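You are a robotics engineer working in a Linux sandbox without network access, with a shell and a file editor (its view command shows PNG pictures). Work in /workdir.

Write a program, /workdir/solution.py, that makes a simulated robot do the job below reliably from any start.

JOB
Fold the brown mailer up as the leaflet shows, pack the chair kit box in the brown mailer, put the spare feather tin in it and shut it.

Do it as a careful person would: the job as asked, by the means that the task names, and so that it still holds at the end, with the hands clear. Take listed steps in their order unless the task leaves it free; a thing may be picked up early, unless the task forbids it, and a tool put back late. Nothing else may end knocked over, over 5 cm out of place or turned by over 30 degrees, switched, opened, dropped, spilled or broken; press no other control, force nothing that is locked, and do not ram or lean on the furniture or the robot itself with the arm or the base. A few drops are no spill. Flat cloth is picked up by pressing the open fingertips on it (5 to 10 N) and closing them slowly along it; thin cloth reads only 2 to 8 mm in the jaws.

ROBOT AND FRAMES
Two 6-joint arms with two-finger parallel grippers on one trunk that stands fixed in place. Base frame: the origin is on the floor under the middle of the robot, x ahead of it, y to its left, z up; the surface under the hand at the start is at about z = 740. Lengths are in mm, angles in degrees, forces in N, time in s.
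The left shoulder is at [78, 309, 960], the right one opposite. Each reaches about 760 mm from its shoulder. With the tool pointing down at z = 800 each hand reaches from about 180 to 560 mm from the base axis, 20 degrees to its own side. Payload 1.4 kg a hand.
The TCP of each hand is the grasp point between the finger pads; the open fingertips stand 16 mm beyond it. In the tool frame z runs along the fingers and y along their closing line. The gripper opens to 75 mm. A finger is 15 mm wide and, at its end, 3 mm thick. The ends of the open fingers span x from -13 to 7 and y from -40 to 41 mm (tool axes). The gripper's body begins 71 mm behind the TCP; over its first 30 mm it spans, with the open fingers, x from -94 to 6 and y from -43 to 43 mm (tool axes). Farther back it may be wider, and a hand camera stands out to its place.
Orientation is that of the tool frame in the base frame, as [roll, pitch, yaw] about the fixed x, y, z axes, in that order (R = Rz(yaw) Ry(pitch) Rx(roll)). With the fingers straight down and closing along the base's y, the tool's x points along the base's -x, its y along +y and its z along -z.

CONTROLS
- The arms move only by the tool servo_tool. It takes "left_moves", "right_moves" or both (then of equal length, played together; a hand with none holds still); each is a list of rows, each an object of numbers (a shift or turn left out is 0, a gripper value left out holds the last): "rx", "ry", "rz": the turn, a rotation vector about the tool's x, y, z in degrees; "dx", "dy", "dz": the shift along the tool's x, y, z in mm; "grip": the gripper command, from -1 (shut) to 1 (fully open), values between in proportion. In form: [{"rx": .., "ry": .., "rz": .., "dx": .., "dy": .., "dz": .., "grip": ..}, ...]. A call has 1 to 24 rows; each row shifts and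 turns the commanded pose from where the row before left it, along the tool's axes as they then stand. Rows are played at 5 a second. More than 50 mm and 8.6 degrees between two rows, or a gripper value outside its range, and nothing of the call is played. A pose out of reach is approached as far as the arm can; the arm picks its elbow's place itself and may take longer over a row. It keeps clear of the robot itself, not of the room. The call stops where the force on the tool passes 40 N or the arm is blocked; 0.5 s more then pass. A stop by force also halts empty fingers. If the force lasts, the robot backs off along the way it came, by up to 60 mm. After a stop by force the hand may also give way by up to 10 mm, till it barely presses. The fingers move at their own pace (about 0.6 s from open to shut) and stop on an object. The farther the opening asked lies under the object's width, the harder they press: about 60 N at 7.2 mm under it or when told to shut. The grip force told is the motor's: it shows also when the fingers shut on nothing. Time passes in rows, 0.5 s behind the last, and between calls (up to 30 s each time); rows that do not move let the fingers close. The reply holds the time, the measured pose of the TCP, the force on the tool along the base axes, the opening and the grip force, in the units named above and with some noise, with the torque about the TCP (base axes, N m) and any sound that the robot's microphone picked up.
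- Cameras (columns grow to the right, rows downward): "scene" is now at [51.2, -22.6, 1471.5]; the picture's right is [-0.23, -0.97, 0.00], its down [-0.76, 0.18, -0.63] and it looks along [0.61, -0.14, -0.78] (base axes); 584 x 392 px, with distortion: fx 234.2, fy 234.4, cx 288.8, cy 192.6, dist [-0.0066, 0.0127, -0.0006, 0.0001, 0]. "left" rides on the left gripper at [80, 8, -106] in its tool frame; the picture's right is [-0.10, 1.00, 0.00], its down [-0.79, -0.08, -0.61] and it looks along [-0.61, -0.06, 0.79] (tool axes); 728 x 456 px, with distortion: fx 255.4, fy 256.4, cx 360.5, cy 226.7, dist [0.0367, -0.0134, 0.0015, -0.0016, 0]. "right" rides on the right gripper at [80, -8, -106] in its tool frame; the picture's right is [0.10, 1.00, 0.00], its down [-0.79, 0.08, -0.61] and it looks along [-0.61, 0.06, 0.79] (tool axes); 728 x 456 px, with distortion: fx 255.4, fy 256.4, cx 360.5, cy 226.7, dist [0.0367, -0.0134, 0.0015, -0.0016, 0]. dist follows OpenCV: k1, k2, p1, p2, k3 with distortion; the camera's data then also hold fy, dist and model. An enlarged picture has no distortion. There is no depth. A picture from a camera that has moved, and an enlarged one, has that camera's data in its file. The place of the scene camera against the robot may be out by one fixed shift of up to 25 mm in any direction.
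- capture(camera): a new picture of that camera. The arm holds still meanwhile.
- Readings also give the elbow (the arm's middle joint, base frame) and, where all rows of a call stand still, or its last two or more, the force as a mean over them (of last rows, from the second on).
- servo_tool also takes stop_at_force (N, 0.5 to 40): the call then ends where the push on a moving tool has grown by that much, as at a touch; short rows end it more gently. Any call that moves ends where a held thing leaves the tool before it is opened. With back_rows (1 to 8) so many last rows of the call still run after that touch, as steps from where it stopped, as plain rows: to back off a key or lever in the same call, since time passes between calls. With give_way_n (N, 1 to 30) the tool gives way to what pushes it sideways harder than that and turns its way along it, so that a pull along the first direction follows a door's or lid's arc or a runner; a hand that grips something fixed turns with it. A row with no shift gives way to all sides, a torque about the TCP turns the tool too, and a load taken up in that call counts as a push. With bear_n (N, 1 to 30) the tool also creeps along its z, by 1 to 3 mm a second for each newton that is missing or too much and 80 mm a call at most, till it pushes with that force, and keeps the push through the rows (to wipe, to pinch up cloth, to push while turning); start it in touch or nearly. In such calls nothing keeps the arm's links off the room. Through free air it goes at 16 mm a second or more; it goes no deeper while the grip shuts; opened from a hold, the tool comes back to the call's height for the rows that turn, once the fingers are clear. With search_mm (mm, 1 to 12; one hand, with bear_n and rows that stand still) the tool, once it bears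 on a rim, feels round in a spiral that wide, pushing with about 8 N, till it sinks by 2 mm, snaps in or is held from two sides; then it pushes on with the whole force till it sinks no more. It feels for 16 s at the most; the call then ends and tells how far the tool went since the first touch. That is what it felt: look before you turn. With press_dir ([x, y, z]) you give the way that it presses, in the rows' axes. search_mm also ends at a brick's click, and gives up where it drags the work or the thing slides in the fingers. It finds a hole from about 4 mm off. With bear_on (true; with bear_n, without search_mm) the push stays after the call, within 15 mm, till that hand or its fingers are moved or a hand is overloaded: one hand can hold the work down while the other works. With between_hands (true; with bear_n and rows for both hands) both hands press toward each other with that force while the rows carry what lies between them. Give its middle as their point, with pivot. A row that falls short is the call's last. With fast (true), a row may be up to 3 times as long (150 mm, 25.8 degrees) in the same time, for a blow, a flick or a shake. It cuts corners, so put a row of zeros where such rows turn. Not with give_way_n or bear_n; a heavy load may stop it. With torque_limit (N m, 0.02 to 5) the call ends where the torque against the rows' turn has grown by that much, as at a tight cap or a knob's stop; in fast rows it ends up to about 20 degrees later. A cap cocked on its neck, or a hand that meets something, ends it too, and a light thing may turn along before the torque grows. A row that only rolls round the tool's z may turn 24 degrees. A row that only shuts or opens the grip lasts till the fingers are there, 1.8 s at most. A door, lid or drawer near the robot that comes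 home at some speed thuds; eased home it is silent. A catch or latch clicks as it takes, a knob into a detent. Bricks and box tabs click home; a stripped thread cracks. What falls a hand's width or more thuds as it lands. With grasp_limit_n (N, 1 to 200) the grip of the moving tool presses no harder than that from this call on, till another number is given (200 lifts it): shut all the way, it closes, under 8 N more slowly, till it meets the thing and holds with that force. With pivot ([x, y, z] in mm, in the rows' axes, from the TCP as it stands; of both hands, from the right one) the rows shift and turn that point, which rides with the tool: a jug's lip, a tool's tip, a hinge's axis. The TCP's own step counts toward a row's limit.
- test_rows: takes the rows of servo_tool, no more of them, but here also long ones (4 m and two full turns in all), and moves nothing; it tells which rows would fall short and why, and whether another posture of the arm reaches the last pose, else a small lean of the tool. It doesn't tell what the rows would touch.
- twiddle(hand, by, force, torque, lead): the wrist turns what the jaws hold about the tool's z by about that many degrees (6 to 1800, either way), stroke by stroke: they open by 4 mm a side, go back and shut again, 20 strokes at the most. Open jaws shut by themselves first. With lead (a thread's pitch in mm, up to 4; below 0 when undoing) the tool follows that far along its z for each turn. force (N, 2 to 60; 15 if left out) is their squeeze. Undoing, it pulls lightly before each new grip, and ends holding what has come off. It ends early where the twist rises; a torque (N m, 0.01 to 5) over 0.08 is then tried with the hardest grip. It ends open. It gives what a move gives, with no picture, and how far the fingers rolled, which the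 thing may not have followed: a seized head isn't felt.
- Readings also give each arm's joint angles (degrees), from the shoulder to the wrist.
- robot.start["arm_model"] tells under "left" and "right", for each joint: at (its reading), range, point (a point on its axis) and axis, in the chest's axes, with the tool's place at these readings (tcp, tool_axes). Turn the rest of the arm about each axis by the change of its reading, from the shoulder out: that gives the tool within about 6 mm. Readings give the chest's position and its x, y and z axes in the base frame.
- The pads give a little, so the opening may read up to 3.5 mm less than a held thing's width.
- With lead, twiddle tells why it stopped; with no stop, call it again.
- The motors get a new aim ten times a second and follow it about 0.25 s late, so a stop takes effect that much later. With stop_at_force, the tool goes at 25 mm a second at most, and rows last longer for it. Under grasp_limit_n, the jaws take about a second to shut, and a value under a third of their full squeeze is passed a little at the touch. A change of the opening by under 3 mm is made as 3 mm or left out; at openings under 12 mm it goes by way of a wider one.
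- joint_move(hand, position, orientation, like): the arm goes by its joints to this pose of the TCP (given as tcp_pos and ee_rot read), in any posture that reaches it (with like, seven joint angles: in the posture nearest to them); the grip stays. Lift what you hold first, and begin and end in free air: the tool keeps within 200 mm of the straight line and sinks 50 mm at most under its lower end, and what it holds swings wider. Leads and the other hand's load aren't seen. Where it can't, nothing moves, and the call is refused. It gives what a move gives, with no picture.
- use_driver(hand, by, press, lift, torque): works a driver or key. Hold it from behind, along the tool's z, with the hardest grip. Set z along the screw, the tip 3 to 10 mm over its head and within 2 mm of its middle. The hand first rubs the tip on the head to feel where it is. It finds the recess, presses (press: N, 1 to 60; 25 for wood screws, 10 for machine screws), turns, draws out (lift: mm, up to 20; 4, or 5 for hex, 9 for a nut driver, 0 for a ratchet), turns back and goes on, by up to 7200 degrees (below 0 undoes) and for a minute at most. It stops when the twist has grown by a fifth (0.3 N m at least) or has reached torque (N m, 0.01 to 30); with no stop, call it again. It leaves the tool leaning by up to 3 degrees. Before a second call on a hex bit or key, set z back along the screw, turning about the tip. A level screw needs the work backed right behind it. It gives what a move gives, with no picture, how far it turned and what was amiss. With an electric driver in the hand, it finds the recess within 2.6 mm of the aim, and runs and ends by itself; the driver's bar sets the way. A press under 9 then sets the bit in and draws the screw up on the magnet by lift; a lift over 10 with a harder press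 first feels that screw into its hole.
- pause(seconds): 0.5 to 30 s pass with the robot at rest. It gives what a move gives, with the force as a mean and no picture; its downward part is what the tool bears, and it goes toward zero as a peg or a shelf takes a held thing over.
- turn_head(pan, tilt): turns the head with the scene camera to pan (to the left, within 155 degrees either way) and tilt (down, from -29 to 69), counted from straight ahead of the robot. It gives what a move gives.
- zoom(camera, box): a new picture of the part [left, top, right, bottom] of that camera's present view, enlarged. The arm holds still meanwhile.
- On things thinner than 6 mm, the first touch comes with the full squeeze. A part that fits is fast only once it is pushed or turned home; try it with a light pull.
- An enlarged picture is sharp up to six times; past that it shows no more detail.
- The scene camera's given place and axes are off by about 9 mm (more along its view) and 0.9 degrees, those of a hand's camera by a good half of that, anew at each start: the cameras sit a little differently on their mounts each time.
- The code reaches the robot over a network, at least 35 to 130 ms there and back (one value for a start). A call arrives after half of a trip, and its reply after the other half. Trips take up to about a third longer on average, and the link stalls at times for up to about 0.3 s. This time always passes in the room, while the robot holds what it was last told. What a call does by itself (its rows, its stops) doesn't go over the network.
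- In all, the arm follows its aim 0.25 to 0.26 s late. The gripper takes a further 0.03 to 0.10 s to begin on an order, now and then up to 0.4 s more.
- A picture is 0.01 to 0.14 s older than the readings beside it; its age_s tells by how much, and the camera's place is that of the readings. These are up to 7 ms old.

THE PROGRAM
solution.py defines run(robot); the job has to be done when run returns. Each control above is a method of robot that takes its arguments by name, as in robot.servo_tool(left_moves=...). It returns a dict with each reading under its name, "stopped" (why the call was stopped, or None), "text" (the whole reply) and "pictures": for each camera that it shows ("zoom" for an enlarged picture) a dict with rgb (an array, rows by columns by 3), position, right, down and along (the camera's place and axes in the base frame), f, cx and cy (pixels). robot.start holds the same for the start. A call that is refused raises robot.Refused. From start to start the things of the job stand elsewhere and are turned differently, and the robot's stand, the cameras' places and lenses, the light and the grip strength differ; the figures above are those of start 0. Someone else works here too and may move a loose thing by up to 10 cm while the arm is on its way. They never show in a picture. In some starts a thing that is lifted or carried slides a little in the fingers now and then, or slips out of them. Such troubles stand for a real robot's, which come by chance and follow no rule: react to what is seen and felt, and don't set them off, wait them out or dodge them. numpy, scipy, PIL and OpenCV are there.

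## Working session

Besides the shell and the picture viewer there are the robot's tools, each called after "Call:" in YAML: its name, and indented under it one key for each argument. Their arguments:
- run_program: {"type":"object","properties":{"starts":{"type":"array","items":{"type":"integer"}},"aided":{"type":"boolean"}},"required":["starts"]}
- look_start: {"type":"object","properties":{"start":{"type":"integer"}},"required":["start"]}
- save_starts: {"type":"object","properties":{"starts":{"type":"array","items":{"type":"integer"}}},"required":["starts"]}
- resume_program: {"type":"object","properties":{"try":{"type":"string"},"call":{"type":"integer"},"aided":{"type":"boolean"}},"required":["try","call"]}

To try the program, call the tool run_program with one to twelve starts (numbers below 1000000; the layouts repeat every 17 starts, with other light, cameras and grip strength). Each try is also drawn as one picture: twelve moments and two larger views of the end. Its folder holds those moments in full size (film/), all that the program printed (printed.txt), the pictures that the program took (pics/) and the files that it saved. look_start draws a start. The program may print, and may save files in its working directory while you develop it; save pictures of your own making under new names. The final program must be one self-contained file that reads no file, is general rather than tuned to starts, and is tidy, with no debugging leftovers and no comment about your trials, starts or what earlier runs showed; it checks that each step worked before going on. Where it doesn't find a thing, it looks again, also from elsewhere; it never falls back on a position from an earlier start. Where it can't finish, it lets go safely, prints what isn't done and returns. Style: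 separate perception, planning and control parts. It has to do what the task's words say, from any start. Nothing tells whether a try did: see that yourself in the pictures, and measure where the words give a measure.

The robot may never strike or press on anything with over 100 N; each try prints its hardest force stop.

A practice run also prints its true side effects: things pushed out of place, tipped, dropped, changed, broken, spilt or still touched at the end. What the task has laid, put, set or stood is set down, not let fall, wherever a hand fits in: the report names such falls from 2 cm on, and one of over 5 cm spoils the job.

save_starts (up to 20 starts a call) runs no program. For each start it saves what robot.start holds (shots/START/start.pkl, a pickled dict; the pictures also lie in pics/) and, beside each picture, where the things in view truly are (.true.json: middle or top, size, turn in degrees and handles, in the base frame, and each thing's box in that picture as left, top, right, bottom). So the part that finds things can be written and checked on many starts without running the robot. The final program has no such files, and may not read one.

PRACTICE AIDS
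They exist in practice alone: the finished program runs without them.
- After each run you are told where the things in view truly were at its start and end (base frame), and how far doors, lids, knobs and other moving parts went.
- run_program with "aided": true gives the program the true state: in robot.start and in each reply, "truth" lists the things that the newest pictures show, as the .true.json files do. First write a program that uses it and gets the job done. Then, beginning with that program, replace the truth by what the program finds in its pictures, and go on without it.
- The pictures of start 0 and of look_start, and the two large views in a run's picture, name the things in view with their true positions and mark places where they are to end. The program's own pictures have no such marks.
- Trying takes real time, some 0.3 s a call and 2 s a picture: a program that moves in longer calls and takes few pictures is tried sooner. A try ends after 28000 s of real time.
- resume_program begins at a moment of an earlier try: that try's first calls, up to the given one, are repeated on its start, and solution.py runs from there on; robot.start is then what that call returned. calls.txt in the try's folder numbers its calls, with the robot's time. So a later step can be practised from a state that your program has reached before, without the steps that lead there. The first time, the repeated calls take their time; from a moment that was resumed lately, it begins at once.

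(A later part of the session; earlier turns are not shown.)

```bash
cd /workdir; cat build.sh; cat log.sh; wc -l src/*; ./log.sh 093 all | cut -c1-220 | head -150
```

```text
#!/bin/bash
# usage: build.sh            -> final;   build.sh "dict(until=3)" -> dev
cd /workdir
python - "$1" <<'P'
import glob,sys
s='\n\n\n'.join(open(f).read().strip('\n') for f in sorted(glob.glob('src/[a-e]_*.py')))+'\n'
if sys.argv[1]: s+=open('src/z_dev.py').read()+'\n'+(sys.argv[1] if 'CFG' in sys.argv[1] else 'CFG = '+sys.argv[1])+'\n'
open('solution.py','w').write(s);compile(s,'solution.py','exec')
P
#!/bin/bash
# log.sh RUN [all]
for f in /workdir/runs/$1*/dev.txt; do echo "== $f"; if [ -n "$2" ]; then cat $f; else grep -v '^ \. ' $f; fi; done | cut -c1-210
   407 src/a_model.py
   358 src/b_see.py
   100 src/b_zeyes.py
   360 src/c_keys.py
   257 src/c_plan.py
   311 src/d_move.py
   242 src/e_job.py
   122 src/z_dev.py
  2157 total
== /workdir/runs/093_start17/dev.txt
 good 8 kit [519 187 -18] 0.93 e[7 3 0]
 good 8 tin [355 90 0] 0.84 e[8 1.5 0 ]
survey [418.1 -189.4 -9.8] leaflet [624 234 3] table [315 -600] {'kit': array([519., 187., -18]), 'tin': array([355 , 89.5, 0 ])}
STEP 0 calibrate the left hand call 8 t=7.2 real 14
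  9 calibrate l 17 tip [-28 108 197] lead [2 2 -1] 0.2 F [-7 -0 0] w 74.9
  11 calibrate l 4 tip [-80 87 175] lead [-0 0 1] 0.3 F [6 -3 -2] w 74.9
  13 calibrate l 4 tip [-65 -14 161] lead [2 1 -1] 0.3 F [-1 1 1] w 74.9
  15 calibrate l 4 tip [-43 50 146] lead [2 0 -3] 0.3 F [-11 5 -3] w 74.9
  17 calibrate l 12 tip [-132 129 108] lead [1 0 2] 0.4 F [-3 4 -1] w 74.9
  19 calibrate l 13 tip [-73 2 154] lead [1 0 -2] 0.5 F [-4 12 -0] w 74.9
  21 calibrate l 3 tip [-90 89 158] lead [0 5 1] 0.1 F [1 -6 -1] w 74.9
  23 calibrate l 4 tip [-11 93 143] lead [-1 -1 0] 0.5 F [0 -3 -4] w 74.9
  25 calibrate l 4 tip [101 153 122] lead [1 1 -3] 0.5 F [-4 1 0] w 74.9
  27 calibrate l 3 tip [121 135 126] lead [1 1 -1] 0.3 F [-10 7 0] w 74.9
  29 calibrate l 5 tip [4 253 157] lead [-1 4 -1] 0.3 F [6 -4 0] w 74.9
  31 calibrate l 3 tip [38 209 127] lead [-1 2 -3] 0.3 F [-11 4 -2] w 74.9
  33 park l 21 tip [-319 663 239] lead [-2 0 2] 0.2 F [-0 4 2] w 74.9
 look 34 0.76 [419 -189 -10] e[0.8 0 0 ] 
 cal left 12 misfit [1.2 0.9 1.1 0.7 1 1.1 0.9 1.4 2 1.1 1.5 1 ] offsets [-0.1 0.1 0.3 0.4 1.2 -1.2] base [10.5 -0.7 -0.6 0.5 -1 -0 ]
STEP 1 calibrate the right hand call 34 t=38.1 real 56
  35 calibrate r 13 tip [67 -194 165] lead [2 -1 -1] 0.3 F [-10 -1 -2] w 74.9
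  37 calibrate r 10 tip [124 38 94] lead [1 -1 0] 0.2 F [-7 -5 0] w 74.9
  39 calibrate r 6 tip [54 -144 172] lead [-0 -2 1] 0.4 F [6 1 1] w 74.9
  41 calibrate r 6 tip [-96 -164 151] lead [-1 -1 -1] 0.3 F [3 4 2] w 74.9
  43 calibrate r 12 tip [-71 37 190] lead [1 1 1] 0.4 F [1 -4 1] w 74.9
  45 calibrate r 4 tip [2 -66 171] lead [-1 -0 -1] 0.3 F [2 4 -1] w 74.9
  47 calibrate r 21 tip [-38 85 106] lead [0 0 -0] 0.5 F [-8 -6 -0] w 74.9
  49 calibrate r 7 tip [-61 -31 212] lead [-1 0 2] 0.3 F [3 0 1] w 74.9
  51 calibrate r 6 tip [91 -20 148] lead [2 -0 -1] 0.5 F [-9 2 1] w 74.9
  53 calibrate r 12 tip [-108 142 116] lead [0 -1 0] 0.4 F [3 5 -0] w 74.9
  55 calibrate r 5 tip [-99 73 132] lead [-0 -0 -1] 0.2 F [2 2 -1] w 74.9
  57 calibrate r 4 tip [-37 -74 132] lead [1 -0 0] 0.0 F [-4 3 1] w 74.9
  59 park r 10 tip [-147 -359 242] lead [1 0 -1] 0.1 F [-4 5 -4] w 74.9
 look 60 0.75 [419 -189 -10] e[0.8 0 0 ] 
 cal right 12 misfit [1 0.7 0.7 1.3 1 0.4 0.9 0.6 1 0.5 0.5 0.9] offsets [0.4 -0.3 0 -1.9 1.6 2.9] base [5.1 3.3 2.8 0 -0.8 0.5]
STEP 2 fold the front wall up call 60 t=71.7 real 101
  61 approach r 10 tip [-84 -60 43] lead [-2 -0 -1] 0.4 F [4 1 -2] w 70.1
 look 62 0.72 [419 -189 -10] e[0.8 0 0 ] 
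  63 crack_front_wall r 12 tip [-90 -61 -1] lead [-47 -21 -25] 11.0 F [-3 -3 25] w 69.8
 >> 64 stopped in row 2 (right hand): the force on the tool passed its limit at 40 N (the readings are from after the stop); the commanded pose is now the measured one
  64 crack_front_wall r 4 tip [-85 -57 4] lead [-0 -0 0] 0.0 F [0 -1 -1] w 64.8
TROUBLE 64 the right hand was stopped: stopped in row 2 (right hand): the force on the tool passed its limit at 40 N (the readings are from after the stop); the commanded pose is now the measured one ['crack_fr
run
 if not job.attempt(wrap_step(i,steps[i])): print('FAILED',steps[i].title);break
 ~~~~~~~~~~~^^^^^^^^^^^^^^^^^^^^^^^
 File "solution.py", line 1836, in attempt
 step.action()
 ~~~~~~~~~~~^^
 File "solution.py", line 2150, in action
 if fails>CFG.get('fails',99): raise SystemExit('trouble %s'%e)
 ^^^^^^^^^^^^^^^^^^^^^^^^^^^^^^^^
SystemExit: trouble the right hand was stopped: stopped in row 2 (right hand): the force on the tool passed its limit at 40 N (the readings are from after the stop); the commanded pose is now the measured one

END 64 79.7 real 113
== /workdir/runs/093_start19/dev.txt
 good 8 kit [388 245 49] 0.93 e[13.5 7 0 ]
 good 8 tin [250 113 0] 0.81 e[15.5 6 -0 ]
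survey [323 -131.2 -8.3] leaflet [502 204 0] table [180 -645] {'kit': array([387.5, 245 , 49 ]), 'tin': array([249.5, 113 , 0 ])}
STEP 0 calibrate the left hand call 8 t=8.0 real 14
  9 calibrate l 2 tip [-177 681 309] lead [2 -2 -2] 0.3 F [-3 -8 -6] w 75.0
  10 calibrate l 18 tip [126 183 180] lead [1 1 -5] 0.3 F [7 -4 2] w 75.0
  11 calibrate l 2 tip [97 198 116] lead [3 -2 3] 0.8 F [7 -4 -1] w 75.0
  13 calibrate l 7 tip [112 200 175] lead [1 1 2] 0.3 F [-2 0 -0] w 75.0
  14 calibrate l 2 tip [114 199 119] lead [-1 2 -3] 0.3 F [2 -1 2] w 75.0
  16 calibrate l 7 tip [52 84 204] lead [-0 1 -2] 0.5 F [-2 2 -0] w 75.0
  18 calibrate l 3 tip [67 -28 148] lead [2 0 -0] 0.4 F [-6 13 -1] w 75.0
  20 calibrate l 6 tip [-65 105 166] lead [-3 0 3] 0.2 F [0 -1 -4] w 75.0
  22 calibrate l 12 tip [-87 149 133] lead [0 1 1] 0.4 F [4 -4 0] w 75.0
  24 calibrate l 4 tip [-16 103 168] lead [1 0 -0] 0.4 F [-5 3 -1] w 75.0
  26 calibrate l 4 tip [-69 -40 102] lead [2 0 -2] 0.4 F [-6 8 -2] w 75.0
  28 calibrate l 11 tip [11 14 215] lead [1 1 3] 0.2 F [-3 0 -1] w 75.0
  30 calibrate l 5 tip [-22 39 124] lead [2 1 1] 0.5 F [4 -2 -2] w 75.0
  32 calibrate l 4 tip [-73 128 189] lead [-3 1 3] 0.2 F [4 -2 -2] w 75.0
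  35 calibrate l 25 tip [15 201 112] lead [0 -0 -0] 0.5 F [-1 1 -0] w 75.0
  37 park l 23 tip [-201 627 241] lead [-0 1 0] 0.2 F [-2 -4 -3] w 75.0
 look 38 0.64 [324 -131 -8] e[0.8 0 0 ] 
 cal left 12 misfit [0.6 0.6 0.8 1.2 0.7 0.8 0.4 1.9 0.6 1.1 0.7 1 ] offsets [-0.2 0.1 0.2 -1.9 0.9 3.1] base [10.9 5.2 4.6 0.3 -1.4 0.1]
STEP 1 calibrate the right hand call 38 t=51.2 real 67
  39 calibrate r 12 tip [-42 -94 138] lead [-1 0 -0] 0.3 F [3 -1 -1] w 75.0
  41 calibrate r 7 tip [-48 -11 122] lead [-0 1 1] 0.3 F [1 2 -0] w 75.0
  43 calibrate r 9 tip [25 40 113] lead [0 0 -1] 0.5 F [2 2 0] w 75.0
  45 calibrate r 9 tip [-76 43 221] lead [-1 1 1] 0.2 F [-1 5 -1] w 75.0
  47 calibrate r 6 tip [-13 -82 126] lead [-0 -0 -1] 0.6 F [-1 4 -1] w 75.0
  49 calibrate r 5 tip [16 -124 160] lead [-1 -0 -1] 0.2 F [0 5 1] w 75.0
  51 calibrate r 8 tip [60 -227 99] lead [2 -0 -1] 0.6 F [1 2 1] w 75.0
  53 calibrate r 8 tip [172 -69 153] lead [-0 1 -2] 0.4 F [4 3 1] w 75.0
  56 calibrate r 29 tip [41 -36 160] lead [1 -1 1] 0.2 F [4 -2 -3] w 75.0
  58 calibrate r 8 tip [-20 58 171] lead [-2 0 0] 0.4 F [6 -0 0] w 75.0
  60 calibrate r 9 tip [-8 -116 214] lead [-0 0 1] 0.2 F [2 -2 -0] w 75.0
  62 calibrate r 12 tip [73 62 106] lead [-1 0 -1] 0.6 F [1 1 -1] w 75.0
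  64 park r 14 tip [-52 -401 241] lead [-1 2 1] 0.2 F [-0 1 0] w 75.0
 look 65 0.64 [324 -131 -8] e[0.8 0 0 ] 
 cal right 12 misfit [0.7 1.8 1.1 0.9 1.2 0.7 1 0.8 0.8 0.6 0.7 1 ] offsets [0.3 0 0.9 0.1 0.9 2.1] base [27 8.5 7.3 0.2 -1.1 0.6]
STEP 2 fold the front wall up call 65 t=90.4 real 118
  66 approach r 12 tip [1 1 36] lead [-1 -1 -3] 0.3 F [1 0 3] w 75.0
 look 67 0.57 [324 -131 -8] e[0.8 0 0 ] 
  69 place_blank r 26 tip [60 -18 61] lead [1 -1 2] 0.4 F [-0 -0 -2] w 75.0
 look 70 0.76 [347 -148 -8] e[1.3 0.2 -0.8] 
  71 approach r 12 tip [-84 35 42] lead [-1 0 1] 0.5 F [1 2 -1] w 69.9
 look 72 0.50 [347 -148 -8] e[1.3 0.2 -0.8] 
  73 crack_front_wall r 10 tip [-86 38 2] lead [-19 -13 -29] 4.9 F [3 3 21] w 69.9
  74 crack_front_wall r 4 tip [-86 38 2] lead [-19 -13 -29] 4.9 F [-0 1 21] w 62.8
  75 crack_front_wall r 2 tip [-86 38 2] lead [-19 -13 -29] 5.0 F [-0 2 19] w 62.6
  76 crack_front_wall r 7 tip [-82 38 14] lead [-2 -1 -37] 2.9 F [-2 1 21] w 62.1
  78 crack_front_wall r 2 tip [-85 38 16] lead [1 -1 -39] 2.4 F [-1 2 19] w 69.7
  79 crack_front_wall r 4 tip [-86 32 10] lead [0 3 1] 0.9 F [2 3 -2] w 70.2
  80 crack_front_wall r 7 tip [-85 39 1] lead [-20 -14 -29] 5.1 F [1 0 21] w 70.2
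  81 crack_front_wall r 4 tip [-86 38 1] lead [-19 -13 -29] 5.1 F [0 4 20] w 61.9
  82 crack_front_wall r 2 tip [-86 38 1] lead [-19 -13 -29] 5.1 F [1 3 21] w 61.9
  83 crack_front_wall r 11 tip [-78 37 20] lead [7 4 -47] 4.9 F [0 2 19] w 60.7
  85 crack_front_wall r 2 tip [-81 37 22] lead [10 4 -49] 5.4 F [1 2 20] w 69.9
  86 crack_front_wall r 5 tip [-85 35 10] lead [-0 0 1] 0.2 F [3 3 -2] w 70.6
  87 crack_front_wall r 2 tip [-87 34 71] lead [1 1 2] 0.2 F [0 -0 -1] w 70.6
 look 88 0.54/0.62 [346 -149 -8] e[0.7 -0.6 -0.4] fr18
STEP 2 fold the front wall up call 88 t=143.8 real 196
  89 approach r 1 tip [-83 37 74] lead [1 -2 0] 0.4 F [-1 0 -0] w 74.8
 look 90 0.58 [346 -149 -8] e[0.7 -0.6 -0.4] fr18
  91 roll_front_wall r 23 tip [-73 39 20] lead [8 1 -41] 3.9 F [-2 1 16] w 58.7
  93 roll_front_wall r 16 tip [-82 36 88] lead [-0 -1 1] 0.3 F [3 2 -0] w 75.0
 look 94 0.55/0.54 [347 -149 -7] e[0.4 0.4 -0.1] fr28
STEP 2 fold the front wall up call 94 t=170.3 real 230
  95 approach r 1 tip [-78 38 75] lead [0 -3 -1] 0.5 F [-2 0 2] w 75.0
 look 96 0.52 [347 -149 -7] e[0.4 0.4 -0.1] fr28
  97 roll_front_wall r 23 tip [-70 38 19] lead [10 2 -42] 4.1 F [1 5 17] w 55.0
  99 roll_front_wall r 17 tip [-77 36 88] lead [-0 -1 1] 0.5 F [2 5 -1] w 74.5
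 look 100 0.52/0.51 [347 -149 -7] e[0.2 -0.4 -0.1] fr35
STEP 2 fold the front wall up call 100 t=191.9 real 263
  101 approach r 1 tip [-74 37 76] lead [1 -2 -2] 0.3 F [-2 -3 1] w 74.5
 look 102 0.50 [347 -149 -8] e[0.2 -0.4 -0.4] fr35
  103 roll_front_wall r 23 tip [-60 38 16] lead [7 2 -42] 3.9 F [-1 0 16] w 48.8
  105 roll_front_wall r 18 tip [-73 36 88] lead [-0 -1 1] 0.5 F [-0 -1 -0] w 74.5
 look 106 0.46/0.46 [347 -149 -7] e[0.4 -0.4 -0.1] fr45
STEP 2 fold the front wall up call 106 t=208.7 real 288
  107 approach r 1 tip [-66 37 76] lead [-0 -2 -2] 0.5 F [-2 -1 2] w 74.5
 look 108 0.47 [347 -149 -7] e[1.2 -0.4 -0.1] fr45
  110 roll_front_wall r 30 tip [-45 37 4] lead [21 4 -46] 6.9 F [-6 0 18] w 3.7
  113 roll_front_wall r 30 tip [-65 36 88] lead [-1 -1 1] 0.5 F [1 2 -0] w 74.8
 look 114 0.38/0.34 [349 -152 -7] e[0.6 -0.4 -0.1] fr69(72)
END 114 230.8 real 331
```

```bash
cd /workdir; cat src/d_move.py
```

```text
# ======================================================================================
# Control
# ======================================================================================

Aim = namedtuple('Aim', 'p R opening')


def row_between(a, b):
    values = np.r_[a.R.T @ (b.p - a.p), rvec(a.R.T @ b.R), np.clip(b.opening / 37.5 - 1, -1, 1)]
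    return dict(zip(('dx', 'dy', 'dz', 'rx', 'ry', 'rz', 'grip'), values.tolist()))


def straight(a, b, step, degrees):
    n = steps_needed(a, b, step, degrees)
    return [Aim(*between(a, b, k / n), a.opening + (b.opening - a.opening) * k / n) for k in range(1, n + 1)]


class Rig:
    """Turns keys into rows. Rows are relative, so it keeps what each hand was last told."""

    def __init__(self, robot):
        self.robot, self.reading, self.clicks = robot, robot.start, 0
        self.calibrations = {hand: Calibration(hand) for hand in SIDE}
        self.aims = {hand: Aim(*self.pose(hand), self.width(hand)) for hand in SIDE}

    def pose(self, hand):
        return vec(*self.reading[hand + '_tcp_pos']), Rotation.from_euler('xyz', self.reading[hand + '_ee_rot'], degrees=True).as_matrix()

    def width(self, hand):
        return self.reading[hand + '_width']

    def shape(self, hand):
        return arm_shape(hand, self.calibrations[hand].posture(solve(hand, self.pose(hand))), self.width(hand), True)

    def note(self, reply):
        self.reading = reply
        self.clicks += bool(re.search(r'heard.*click', reply['text']))
        return reply['text']

    def pause(self, seconds):
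        self.note(self.robot.pause(seconds=seconds))

    def play(self, hand, aims, pinching=False, **options):
        """Plays the aims; card that slips out of a mere pinch is no reason to give up."""
        slips = 0
        while aims:
            batch, aims = aims[:24], aims[24:]
            rows = [row_between(a, b) for a, b in zip([self.aims[hand]] + batch, batch)]
            text = self.note(self.robot.servo_tool(**{hand + '_moves': rows}, **options))
            self.aims[hand] = batch[-1]
            if self.reading['stopped']:
                holding, row = self.aims[OTHER[hand]], re.search(r'stopped in row (\d+)', text)
                self.aims = {h: Aim(*self.pose(h), min(self.aims[h].opening, self.width(h)) if h == hand else holding.opening) for h in SIDE}
                if not (pinching and row and 'left the tool' in text and slips < 4):
                    raise Trouble(f'the {hand} hand was stopped: {self.reading["stopped"]}')
                self.play(OTHER[hand], straight(self.aims[OTHER[hand]], holding, 10, 5))
                slips, rest = slips + 1, batch[int(row.group(1)) - 1:] + aims
                aims = straight(self.aims[hand]._replace(opening=rest[0].opening), rest[0], 9, 5) + rest[1:]
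            elif 'out of reach' in text:
                self.aims[hand] = Aim(*self.pose(hand), batch[-1].opening)
                raise Trouble(f'the {hand} hand fell short')

    def move(self, hand, keys, step=12, degrees=5, **options):
        """Through keys that are given in the world."""
        aims = [self.aims[hand]]
        for key in spread(list(keys), step, degrees):
            aim = Aim(*forward(hand, joint_aim(self.calibrations[hand], key)[1])[:2], asked_opening(key))
            aims += straight(aims[-1], aim, 1.4 * step, 1.4 * degrees)
        self.play(hand, aims[1:], **options)

    def grip(self, hand, opening, rows, **options):
        self.play(hand, [self.aims[hand]._replace(opening=opening)] * rows, **options)
        return self.width(hand)

    def travel(self, hand, route, opening):
        """Along straight lines in joint space, through free air, where the hand has to end up as it is told."""
        for goal in route:
            start = solve(hand, self.aims[hand][:2])
            p, R = forward(hand, np.linspace(start, goal, 51))[:2]
            pace = max(norm(np.diff(p, axis=0)).max() / 46, norm(rvec(tr(R[:-1]) @ R[1:])).max() / 8.2)
            p, R = forward(hand, np.linspace(start, goal, int(50 * pace) + 2)[1:])[:2]
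            self.play(hand, [Aim(*pose, opening) for pose in zip(p, R)])
        aim = self.aims[hand]
        if steps_needed(self.pose(hand), aim, 8, 2.5) > 1:
            self.aims[hand] = Aim(*self.pose(hand), opening)
            self.play(hand, straight(self.aims[hand], aim, 20, 5))

    def stow(self, hand):
        """From the start, before anything is known of the room: towards the shoulder, then out of the camera's view."""
        (p, R), centre = self.pose(hand), shoulder(hand)
        out = (p - centre) * [1, 1, 0]
        near = centre + out * min(1, 270 / norm(out)) + (max(p[2], 990) - centre[2]) * Z
        self.travel(hand, [solve(hand, (near, R)), PARKED[hand]], 75)

    def back_off(self, hand):
        """Out of whatever touch the hand is in: the load off, the fingers a little wider, and back the way they point."""
        p, R = self.pose(hand)
        width = self.width(hand)
        opening = min(75, width + 22) if width > 1 else 0
        aims = straight(self.aims[hand], Aim(p, R, self.aims[hand].opening), 12, 5) + [Aim(p, R, opening)] * 4
        self.play(hand, aims + straight(aims[-1], Aim(p - 60 * R[:, 2] + 15 * Z, R, opening), 15, 5), pinching=True)


Hold = namedtuple('Hold', 'clamp spot angles')


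class Hands:
    """What all steps need: ways through free air, a hold on the mailer, and putting it and the goods where they suit."""

    def __init__(self, rig, eyes):
        self.rig, self.eyes = rig, eyes
        self.planner = Planner(rig.calibrations, eyes.room)
        self.random = np.random.default_rng(0)
        self.hold = None

    def move(self, hand, keys, *pace, **options):
        """Through keys of the mailer's frame."""
        self.rig.move(hand, [placed(key, self.eyes.spot) for key in keys], *pace, **options)

    def move_hold(self, keys, *pace):
        self.rig.move(self.hold.clamp.hand, [placed(key, self.hold.spot) for key in keys], *pace)

    def space(self, hand, but=None):
        goods = [name for name in self.eyes.room.goods if name != but]
        return Space(self.planner, hand, self.eyes.spot, self.eyes.angles, self.rig.shape(OTHER[hand]), goods)

    def go(self, hand, q, opening):
        start = solve(hand, self.rig.aims[hand][:2])
        self.rig.travel(hand, self.space(hand).route(start, q, max(opening, self.rig.width(hand)), self.random), opening)

    def go_to(self, hand, key):
        self.go(hand, joint_aim(self.rig.calibrations[hand], placed(key, self.eyes.spot))[0], key.width)

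    def approach(self, hand, key):
        """Goes to a key; a mailer that no hand holds is then checked to be still in its place."""
        spot = self.eyes.spot
        self.go_to(hand, key)
        if not self.hold:
            self.eyes.look()
            if apart(spot, self.eyes.spot) > 14:
                raise Trouble('the mailer has moved')

    def parked(self, hand):
        return np.abs(solve(hand, self.rig.aims[hand][:2]) - PARKED[hand]).max() < 4

    def park(self, *hands):
        for hand in hands:
            if not self.parked(hand):
                self.go(hand, PARKED[hand], self.rig.aims[hand].opening)

    def calibrate(self, hand):
        spot, sightings = self.eyes.spot, []
        for q in self.planner.viewpoints(hand, self.eyes.mounts[hand], spot, self.random):
            if len(sightings) < SIGHTINGS:
                self.go(hand, q, 75)
                with suppress(Trouble):
                    sightings.append(self.eyes.sighting(hand))
        self.park(hand)
        self.eyes.look()
        if apart(spot, self.eyes.spot) > 6 or len(sightings) < SIGHTINGS - 3:
            raise Trouble('the blank has moved, or was seen too seldom')
        calibration, misfit = fit_calibration(hand, sightings)
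        if np.median(misfit) > 2:
            raise Trouble('the sightings disagree')
        self.rig.calibrations[hand] = calibration

    # ------------------------------------------------------------ holding and moving the mailer

    def let_go(self):
        if self.hold:
            above, astride = clamp_entry(self.hold.clamp, self.hold.angles)
            self.move_hold([self.hold.clamp.key, astride, above], 14)
            self.eyes.angles['front'], self.hold = self.hold.angles['front'], None

    def stand_clear(self):
        """Both hands away from the table, and a new look at all that is on it."""
        if not all(map(self.parked, SIDE)):
            self.let_go()
            self.park(*SIDE)
            self.eyes.look(springy(self.eyes.angles, 10))
            self.eyes.look_at_goods(list(self.eyes.room.goods))

    def take(self, clamp):
        if self.hold and self.hold.clamp == clamp:
            return
        self.stand_clear()
        above, astride = clamp_entry(clamp, self.eyes.angles)
        self.approach(clamp.hand, above)
        self.hold = Hold(clamp, self.eyes.spot, dict(self.eyes.angles))
        self.move(clamp.hand, [above, astride, clamp.key], 14, grasp_limit_n=40)
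        if not 1 < self.rig.grip(clamp.hand, 0, 3) < clamp.key.width + 5:
            raise Trouble('the fingers missed the wall')
        self.move_hold([pinned(clamp.key)], 5)
        if clamp.wall == 'front':
            self.eyes.angles['front'] = 90
        self.eyes.look()

    def carry(self, end):
        """Takes the held mailer to a spot, just off the table."""
        key, start = self.hold.clamp.key, self.hold.spot
        goal = start + end - self.eyes.spot
        way = [placed(shifted(key, 10 * Z), spot) for spot in np.linspace(start, goal, int(apart(start, goal) / 20) + 2)]
        self.rig.move(self.hold.clamp.hand, [placed(key, start)] + way + [placed(k, goal) for k in (key, pinned(key))], 20, 4)
        self.hold, self.eyes.spot = self.hold._replace(spot=goal), end
        self.eyes.look({name: reach for name, reach in springy(self.eyes.angles, 6).items() if name != 'front'})

    def prepare(self, stage):
        """Puts the mailer where the stage has room, the goods out of its way, and the holding hand in its place."""
        planner, best, carried = self.planner, self.planner.best_spot(stage), 0
        for _ in range(9):
            spot, shape, held = self.eyes.spot, self.eyes.angles, self.hold and self.hold.clamp
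            clamp, end = None, spot
            if not planner.will_do(stage, spot, best, carried):
                locked = [side_clamp('right')] if is_locked(shape, -1) else []
                clamp, end = planner.carries([c for c in (held, stage.clamp) if c] + locked + FRONT_CLAMPS, shape, spot, best)[0]
            goods = planner.in_the_way(lambda names: planner.margin(stage, best if clamp else spot, names))
            if clamp:
                goods += planner.in_the_way(lambda names: planner.leg_margin(clamp.hand, [clamp.key], shape, spot, end, names))
            if goods:
                self.set_aside(goods[0])
            elif clamp:
                self.take(clamp)
                self.park(OTHER[clamp.hand])
                self.carry(end)
                carried += end is best
            elif held == stage.clamp:
                return
            elif stage.clamp:
                self.take(stage.clamp)
            else:
                self.stand_clear()
        raise Trouble('the mailer could not be put in place')

    def place_blank(self):
        """Slides the flat blank under two fingertips till a hand can get at its front wall; gives the stance for that."""
        planner = self.planner
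        for _ in range(10):
            spot, shape = self.eyes.spot, self.eyes.angles
            stance, goal = planner.front_wall_place(spot)
            goods = planner.in_the_way(lambda names: planner.margin(front_wall_stage(stance), goal, names))
            distance = norm(goal - spot)
            if distance > 0:
                way = (goal - spot) / distance
                end = spot + way * min(1.2 * distance + 8, 110)
                hand, key = planner.drag(shape, spot, end)
                goods += planner.in_the_way(lambda names: planner.leg_margin(hand, [key], shape, spot, end, names))
            if goods:
                self.set_aside(goods[0])
            elif distance == 0:
                self.park(OTHER[stance.hand])
                return stance
            else:
                self.park(OTHER[hand])
                self.approach(hand, shifted(key, 30 * Z))
                pull = [placed(key, at)._replace(force=key.force + 3 * way) for at in (self.eyes.spot, end)]
                lift = [placed(k, end) for k in (key, shifted(key, 3 * Z), shifted(key, 60 * Z))]
                self.rig.move(hand, [placed(k, self.eyes.spot) for k in touch_down(key)] + pull + lift, 9)
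                self.eyes.spot = spot + 0.7 * (end - spot)
                self.eyes.look(reach=40)
        raise Trouble('the blank could not be slid into place')

    # ------------------------------------------------------------ the goods

    def pick_up(self, name, ends):
        """Grasps a good with the left hand; gives the keys that take it on to the best of these ends."""
        self.stand_clear()
        keys, spot = self.space('left', name).carry(name, ends), self.eyes.room.goods[name]
        hover, point = shifted(opened(keys[0], 75), 70 * Z), on_table(spot)[0]
        self.go('left', joint_aim(self.rig.calibrations['left'], hover)[0], 75)
        seen = self.eyes.good_near(self.eyes.hand_view('left')[0], name, point, 14)
        if seen is None or abs(wrap(seen[2] - spot[2], 180)) > 12:
            raise Trouble(f'the {name} is not where it was')
        grasp, lift = (tipped(key, rot(Z, wrap(seen[2] - spot[2], 180)), point, (seen - spot) * [1, 1, 0]) for key in keys[:2])
        self.rig.move('left', [shifted(opened(grasp, 75), 35 * Z), opened(grasp, 75)], 14)
        if abs(self.rig.grip('left', 0, 6, grasp_limit_n=GRIP_FORCE[name]) - SIZES[name][1] + 1) > 4:
            raise Trouble(f'the {name} is not in the fingers')
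        return [lift] + keys[2:]

    def set_down(self, key):
        self.rig.move('left', [shifted(key, 18 * Z)], 15)
        self.rig.move('left', [key], 4)
        free = opened(key, key.width + 9)
        self.rig.grip('left', free.width, 3)
        self.rig.move('left', [shifted(free, 100 * Z)], 15)

    def set_aside(self, name):
        keys = self.pick_up(name, [([point + 30 * Z, point - 2 * Z], None) for point in self.planner.parking_places(name)])
        self.rig.move('left', keys[:-1], 22)
        self.set_down(keys[-1])
        self.eyes.room.goods[name] = vec(*keys[-1].p[:2], np.degrees(np.arctan2(*keys[-1].R[1::-1, 0])) if name == 'kit' else 0)
        self.stand_clear()

    def recover(self):
        """Frees both hands, the working one first, and looks at everything anew."""
        holder = self.hold and self.hold.clamp.hand
        for hand in sorted(SIDE, key=lambda hand: hand == holder):
            with suppress(Trouble):
                if hand == holder:
                    self.let_go()
                elif not self.parked(hand):
                    self.rig.back_off(hand)
        if self.hold:
            self.hold = None
            self.rig.back_off(holder)
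        with suppress(Trouble):
            self.eyes.look(springy(self.eyes.angles, 60))
        self.park(*SIDE)
        self.eyes.look(springy(self.eyes.angles, 60))
        self.eyes.look_at_goods(list(self.eyes.room.goods))
```

```bash
cd /workdir; cat src/e_job.py
```

```text
# ======================================================================================
# The job
# ======================================================================================

Step = namedtuple('Step', 'title action done tries')


class Job:
    def __init__(self, robot):
        self.rig = Rig(robot)
        self.eyes = Eyes(robot, self.rig)
        self.hands, self.packed = None, {}

    def angle(self, name):
        return self.eyes.angles.get(name, 0)

    def steps(self):
        def hinge(title, action, name, angle, tries=3):
            return Step(title, action, lambda: self.angle(name) >= angle, tries)
        steps = [Step(f'calibrate the {hand} hand', lambda hand=hand: self.hands.calibrate(hand),
                      lambda hand=hand: self.rig.calibrations[hand].fitted, 3) for hand in SIDE]
        steps += [hinge('fold the front wall up', self.fold_front_wall, 'front', 58, 10),
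                  hinge('fold the back wall up', self.fold_back_wall, 'back', 78, 4)]
        for side in ('right', 'left'):
            s = SIDE[side]
            steps += [hinge(f'fold the {side} {ear} in', partial(self.fold_ear, (ear, s)), (ear, s), 74, 4) for ear in ('front ear', 'back ear')]
            steps += [Step(f'lock the {side} wall', partial(self.fold_side, s), lambda s=s: is_locked(self.eyes.angles, s), 4)]
        steps += [hinge('crease the tuck flap', self.fold_tuck, 'tuck', 58)]
        steps += [Step(f'pack the {name}', partial(self.pack, name), lambda name=name: name in self.packed, 5) for name in ('kit', 'tin')]
        steps += [hinge(f'fold the {side} wing in', partial(self.fold_wing, s), ('wing', s), 91, 4) for side, s in SIDE.items()]
        return steps + [hinge('shut the lid', self.shut_lid, 'lid', 86, 4)]

    def attempt(self, step):
        for _ in range(step.tries):
            if step.done():
                break
            try:
                step.action()
            except Trouble as trouble:
                print(f'Trouble in the step "{step.title}": {trouble}')
                self.hands.recover()
        return step.done()

    def survey(self):
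        for hand in SIDE:
            self.rig.stow(hand)
        for pan, tilt in ((0, 60), (-8, 55), (8, 64), (-25, 55), (20, 50)):
            with suppress(Trouble):
                self.eyes.survey(pan, tilt)
                self.hands = Hands(self.rig, self.eyes)
                return
        raise Trouble('the mailer, the leaflet, the kit box and the tin were not all found')

    # ------------------------------------------------------------ the walls

    def fold_front_wall(self):
        stance = self.hands.place_blank()
        before = self.angle('front')
        bend = self.crack_front_wall(stance) if before < 10 else self.roll_front_wall(stance)
        self.eyes.look({'front': 22}, [{'front': 0.55 * bend}, {'front': before}])

    def crack_front_wall(self, stance):
        hand, stand = stance.hand, crack_stand(stance)
        self.hands.approach(hand, shifted(stand, 40 * Z))
        for lean, seconds in ((22, 0.5), (LEAN, 3)):
            self.hands.move(hand, touch_down(stand), 7)
            self.rig.grip(hand, WALL - 4.5, 4, grasp_limit_n=28)
            keys = crack_keys(stance, self.rig.grip(hand, 0, 2, grasp_limit_n=10), lean)
            self.hands.move(hand, keys, 8, 3, pinching=True)
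            self.rig.pause(seconds)
            self.rig.grip(hand, stand.width, 2)
            self.hands.move(hand, [shifted(stand, 8 * Z)])
        self.hands.move(hand, [shifted(stand, 70 * Z)], 25)
        return LEAN + 4

    def roll_front_wall(self, stance):
        hand, (stand, stroke) = stance.hand, fold_keys(stance, self.angle('front'))
        self.hands.approach(hand, shifted(stand, 70 * Z))
        self.hands.move(hand, touch_down(stand) + stroke, 8, 4.5, pinching=True, grasp_limit_n=10)
        self.rig.pause(4)
        free = opened(stroke[-1], 75)
        self.hands.move(hand, [stroke[-1], free._replace(force=-6 * Z), shifted(free, 3 * Z), shifted(free, 55 * Z),
                               shifted(opened(stand, 75), 85 * Z)], 18, pinching=True)
        return stroke[-1].card['front']

    def press_on(self, key):
        self.hands.go_to('left', shifted(key, 45 * Z))
        self.hands.move('left', touch_down(key), 9)

    def lift_off(self, key):
        self.hands.move('left', [shifted(key, -3 * Z), shifted(key, 5 * Z), shifted(key, 85 * Z)], 16)

    def lever_under_lid(self):
        """The left hand tilts the blank by its front wall, so that the right one can get under the lid and raise it."""
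        hands, entry = self.hands, rod_entry()
        hands.approach('right', entry[0])
        hands.move_hold([LIFT_CLAMP.key, LIFTED], 14, 4)
        hands.move('right', entry, 15)
        hands.move_hold([shifted(LIFT_CLAMP.key, vec(-3, 0, 3))], 12, 4)
        hands.let_go()
        self.eyes.look({'back': 10, 'lid': 12, 'front': 15}, [{'back': 6}])
        self.press_on(BASE_HOLD)
        hands.move('right', [rod_key(*row) for row in ROD[:5]] + [rod_at(angle) for angle in (65, 50, 36)], 16)
        self.lift_off(BASE_HOLD)
        self.eyes.look({'back': 12, 'lid': 12, 'front': 10}, [{'back': 40}, {'back': 0}])
        if self.angle('back') < 20:
            raise Trouble('the finger missed the lid')

    def fold_back_wall(self):
        hands = self.hands
        hands.prepare(STAGES['back'])
        if self.angle('back') < 25:
            self.lever_under_lid()
        else:
            hands.let_go()
            behind = rod_at(max(self.angle('back') - 15, 20))
            hands.approach('right', drawn_back(behind, 90))
            hands.move('right', [behind], 15)
        self.press_on(FLAP_HOLD)
        hands.move('right', [rod_key(*row) for row in ROD if row[0] > self.angle('back')], 14)
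        hands.move('right', overbend_keys(), 8)
        self.rig.pause(7)
        hands.move('right', overbend_keys(((160, 66, 0), (140, 85, 0))) + [rod_at(angle) for angle in (120, 108, 95, 80, 72)]
                   + [drawn_back(rod_at(72), 90)], 22)
        self.lift_off(FLAP_HOLD)
        ears = {('back ear', s): -29 for s in (1, -1)}
        self.eyes.angles.update({'back': 88, **ears})
        hands.park('left')
        self.eyes.look(springy(self.eyes.angles, 22))

    def fold_ear(self, name):
        hands, hand = self.hands, STAGES[name].hand
        hands.prepare(STAGES[name])
        stroke = ear_keys(name, self.eyes.angles)
        hands.approach(hand, drawn_back(stroke[0], 30))
        hands.move(hand, stroke, 10)
        self.rig.pause(5)
        back = [eased(key) for key in ear_keys(name, {**self.eyes.angles, name: 50})[-2:0:-1]]
        hands.move(hand, back + [drawn_back(back[-1], 70)], 15)
        self.eyes.look({name: 25, 'back': 6}, [{name: 86}, {}])

    def set_back_wall_upright(self):
        keys = upright_keys(self.angle('back'))
        self.hands.approach('right', drawn_back(keys[0], 30))
        self.hands.move('right', keys, 6)
        self.rig.pause(1)
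        self.hands.move('right', [eased(keys[1]), keys[0], drawn_back(keys[0], 50)])
        self.eyes.look({'back': 8})

    def fold_side(self, s):
        hands, stage = self.hands, STAGES['inner', s]
        hand, entry, (reach, rolled, off) = stage.hand, flap_entry(s), lock_keys(s)
        hands.prepare(stage)
        if s < 0 and self.angle('back') < 87:
            self.set_back_wall_upright()
        hands.approach(hand, entry[0])
        hands.move_hold([flap_lift(stage.clamp, s)], 5, 1)
        hands.move(hand, entry, 9)
        hands.move_hold([stage.clamp.key, pinned(stage.clamp.key)], 4)
        self.eyes.look({('outer', s): 8})
        hands.move(hand, roll_keys(s), 9, pinching=True, grasp_limit_n=15)
        hands.move(hand, reach, 4, pinching=True, grasp_limit_n=60)
        self.rig.grip(hand, 0, 3, pinching=True, grasp_limit_n=22)
        hands.move(hand, rolled, 8, 2, pinching=True)
        hands.move(hand, [off, drawn_back(off, 70)], 12, 4, pinching=True)
        hands.park(hand)
        parts = [(part, s) for part in ('outer', 'top', 'inner')]
        self.eyes.look({'back': 4, ('wing', s): 20, **dict.fromkeys(parts, 12)}, [locked_side(s), dict.fromkeys(parts, 52), {}])

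    # ------------------------------------------------------------ the goods and the lid

    def fold_tuck(self):
        hands = self.hands
        hands.prepare(STAGES['tuck'])
        astride = opened(tuck_key(self.eyes.angles), 40)
        hands.approach('left', drawn_back(astride, 60))
        hands.move('left', [astride], 15)
        if self.rig.grip('left', 0, 5, grasp_limit_n=30) < 1:
            raise Trouble('the fingers missed the tuck flap')
        hands.move('left', [key for key in tuck_keys() if key.card['tuck'] > self.angle('tuck')])
        self.rig.pause(4)
        back = tuck_keys(((-52, 110), (-35, 80)))
        hands.move('left', back)
        self.rig.grip('left', 45, 3)
        hands.move('left', [drawn_back(opened(back[-1], 45), 70)], 20)
        self.eyes.look({'back': 4, 'lid': 15, 'tuck': 22}, [{'lid': -24, 'tuck': 72}])

    def pack(self, name):
        hands, eyes = self.hands, self.eyes
        hands.prepare(STAGES['pack'])
        hands.stand_clear()
        keys = hands.pick_up(name, [(apply(on_table(eyes.spot), packing_way(SLOTS[name])), eyes.spot[2] - 90)])
        self.rig.move('left', keys[:-1], 22)
        hands.set_down(keys[-1])
        del eyes.room.goods[name]
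        hands.stand_clear()
        place = on_table(eyes.spot)
        seen = eyes.good_near(eyes.close_up(apply(place, card_points(eyes.angles))), name, chain(place, (SLOTS[name], np.eye(3)))[0], 25)
        if seen is not None:
            self.packed[name] = chain(inverse(place), on_table(seen))[0]

    def fold_wing(self, s):
        hands, name = self.hands, ('wing', s)
        hand = STAGES[name].hand
        hands.prepare(STAGES[name])
        stroke = wing_keys(s, self.eyes.angles)
        hands.approach(hand, shifted(stroke[0], s * 38 * Y))
        hands.move(hand, stroke, 10)
        self.rig.pause(4)
        back = [eased(key) for key in wing_keys(s, {**self.eyes.angles, name: 70})[-2:0:-1]]
        hands.move(hand, back + [shifted(drawn_back(back[-1], 60), s * 20 * Y)], 15)
        self.eyes.look({name: 20, 'lid': 12, 'tuck': 10}, [{name: 100}, {}])

    def shut_lid(self):
        hands = self.hands
        hands.prepare(STAGES['lid'])
        stroke = shut_keys(self.eyes.angles)
        hands.approach('left', shifted(stroke[0], 35 * Z))
        hands.move('left', stroke, 7, 4, pinching=True, grasp_limit_n=15)
        self.rig.pause(4)
        hands.move('left', [shifted(stroke[-1], 5 * Z), shifted(stroke[-1], 70 * Z)], 10)
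        self.eyes.angles.update({'lid': 91, 'tuck': 88, ('wing', 1): 90, ('wing', -1): 90})
        hands.park('left')
        self.eyes.look({'lid': 15}, [{}, {'lid': 55}, {'lid': 20}])


def run(robot):
    job = Job(robot)
    todo = job.steps()
    try:
        job.survey()
        while todo and job.attempt(todo[0]):
            del todo[0]
    except (Trouble, robot.Refused) as trouble:
        print('Giving up:', trouble)
    if job.hands:
        with suppress(Trouble, robot.Refused):
            job.hands.let_go()
            job.hands.park(*SIDE)
    print('Not done: ' + '; '.join(step.title for step in todo) if todo else 'The mailer is folded, packed and shut.')
```

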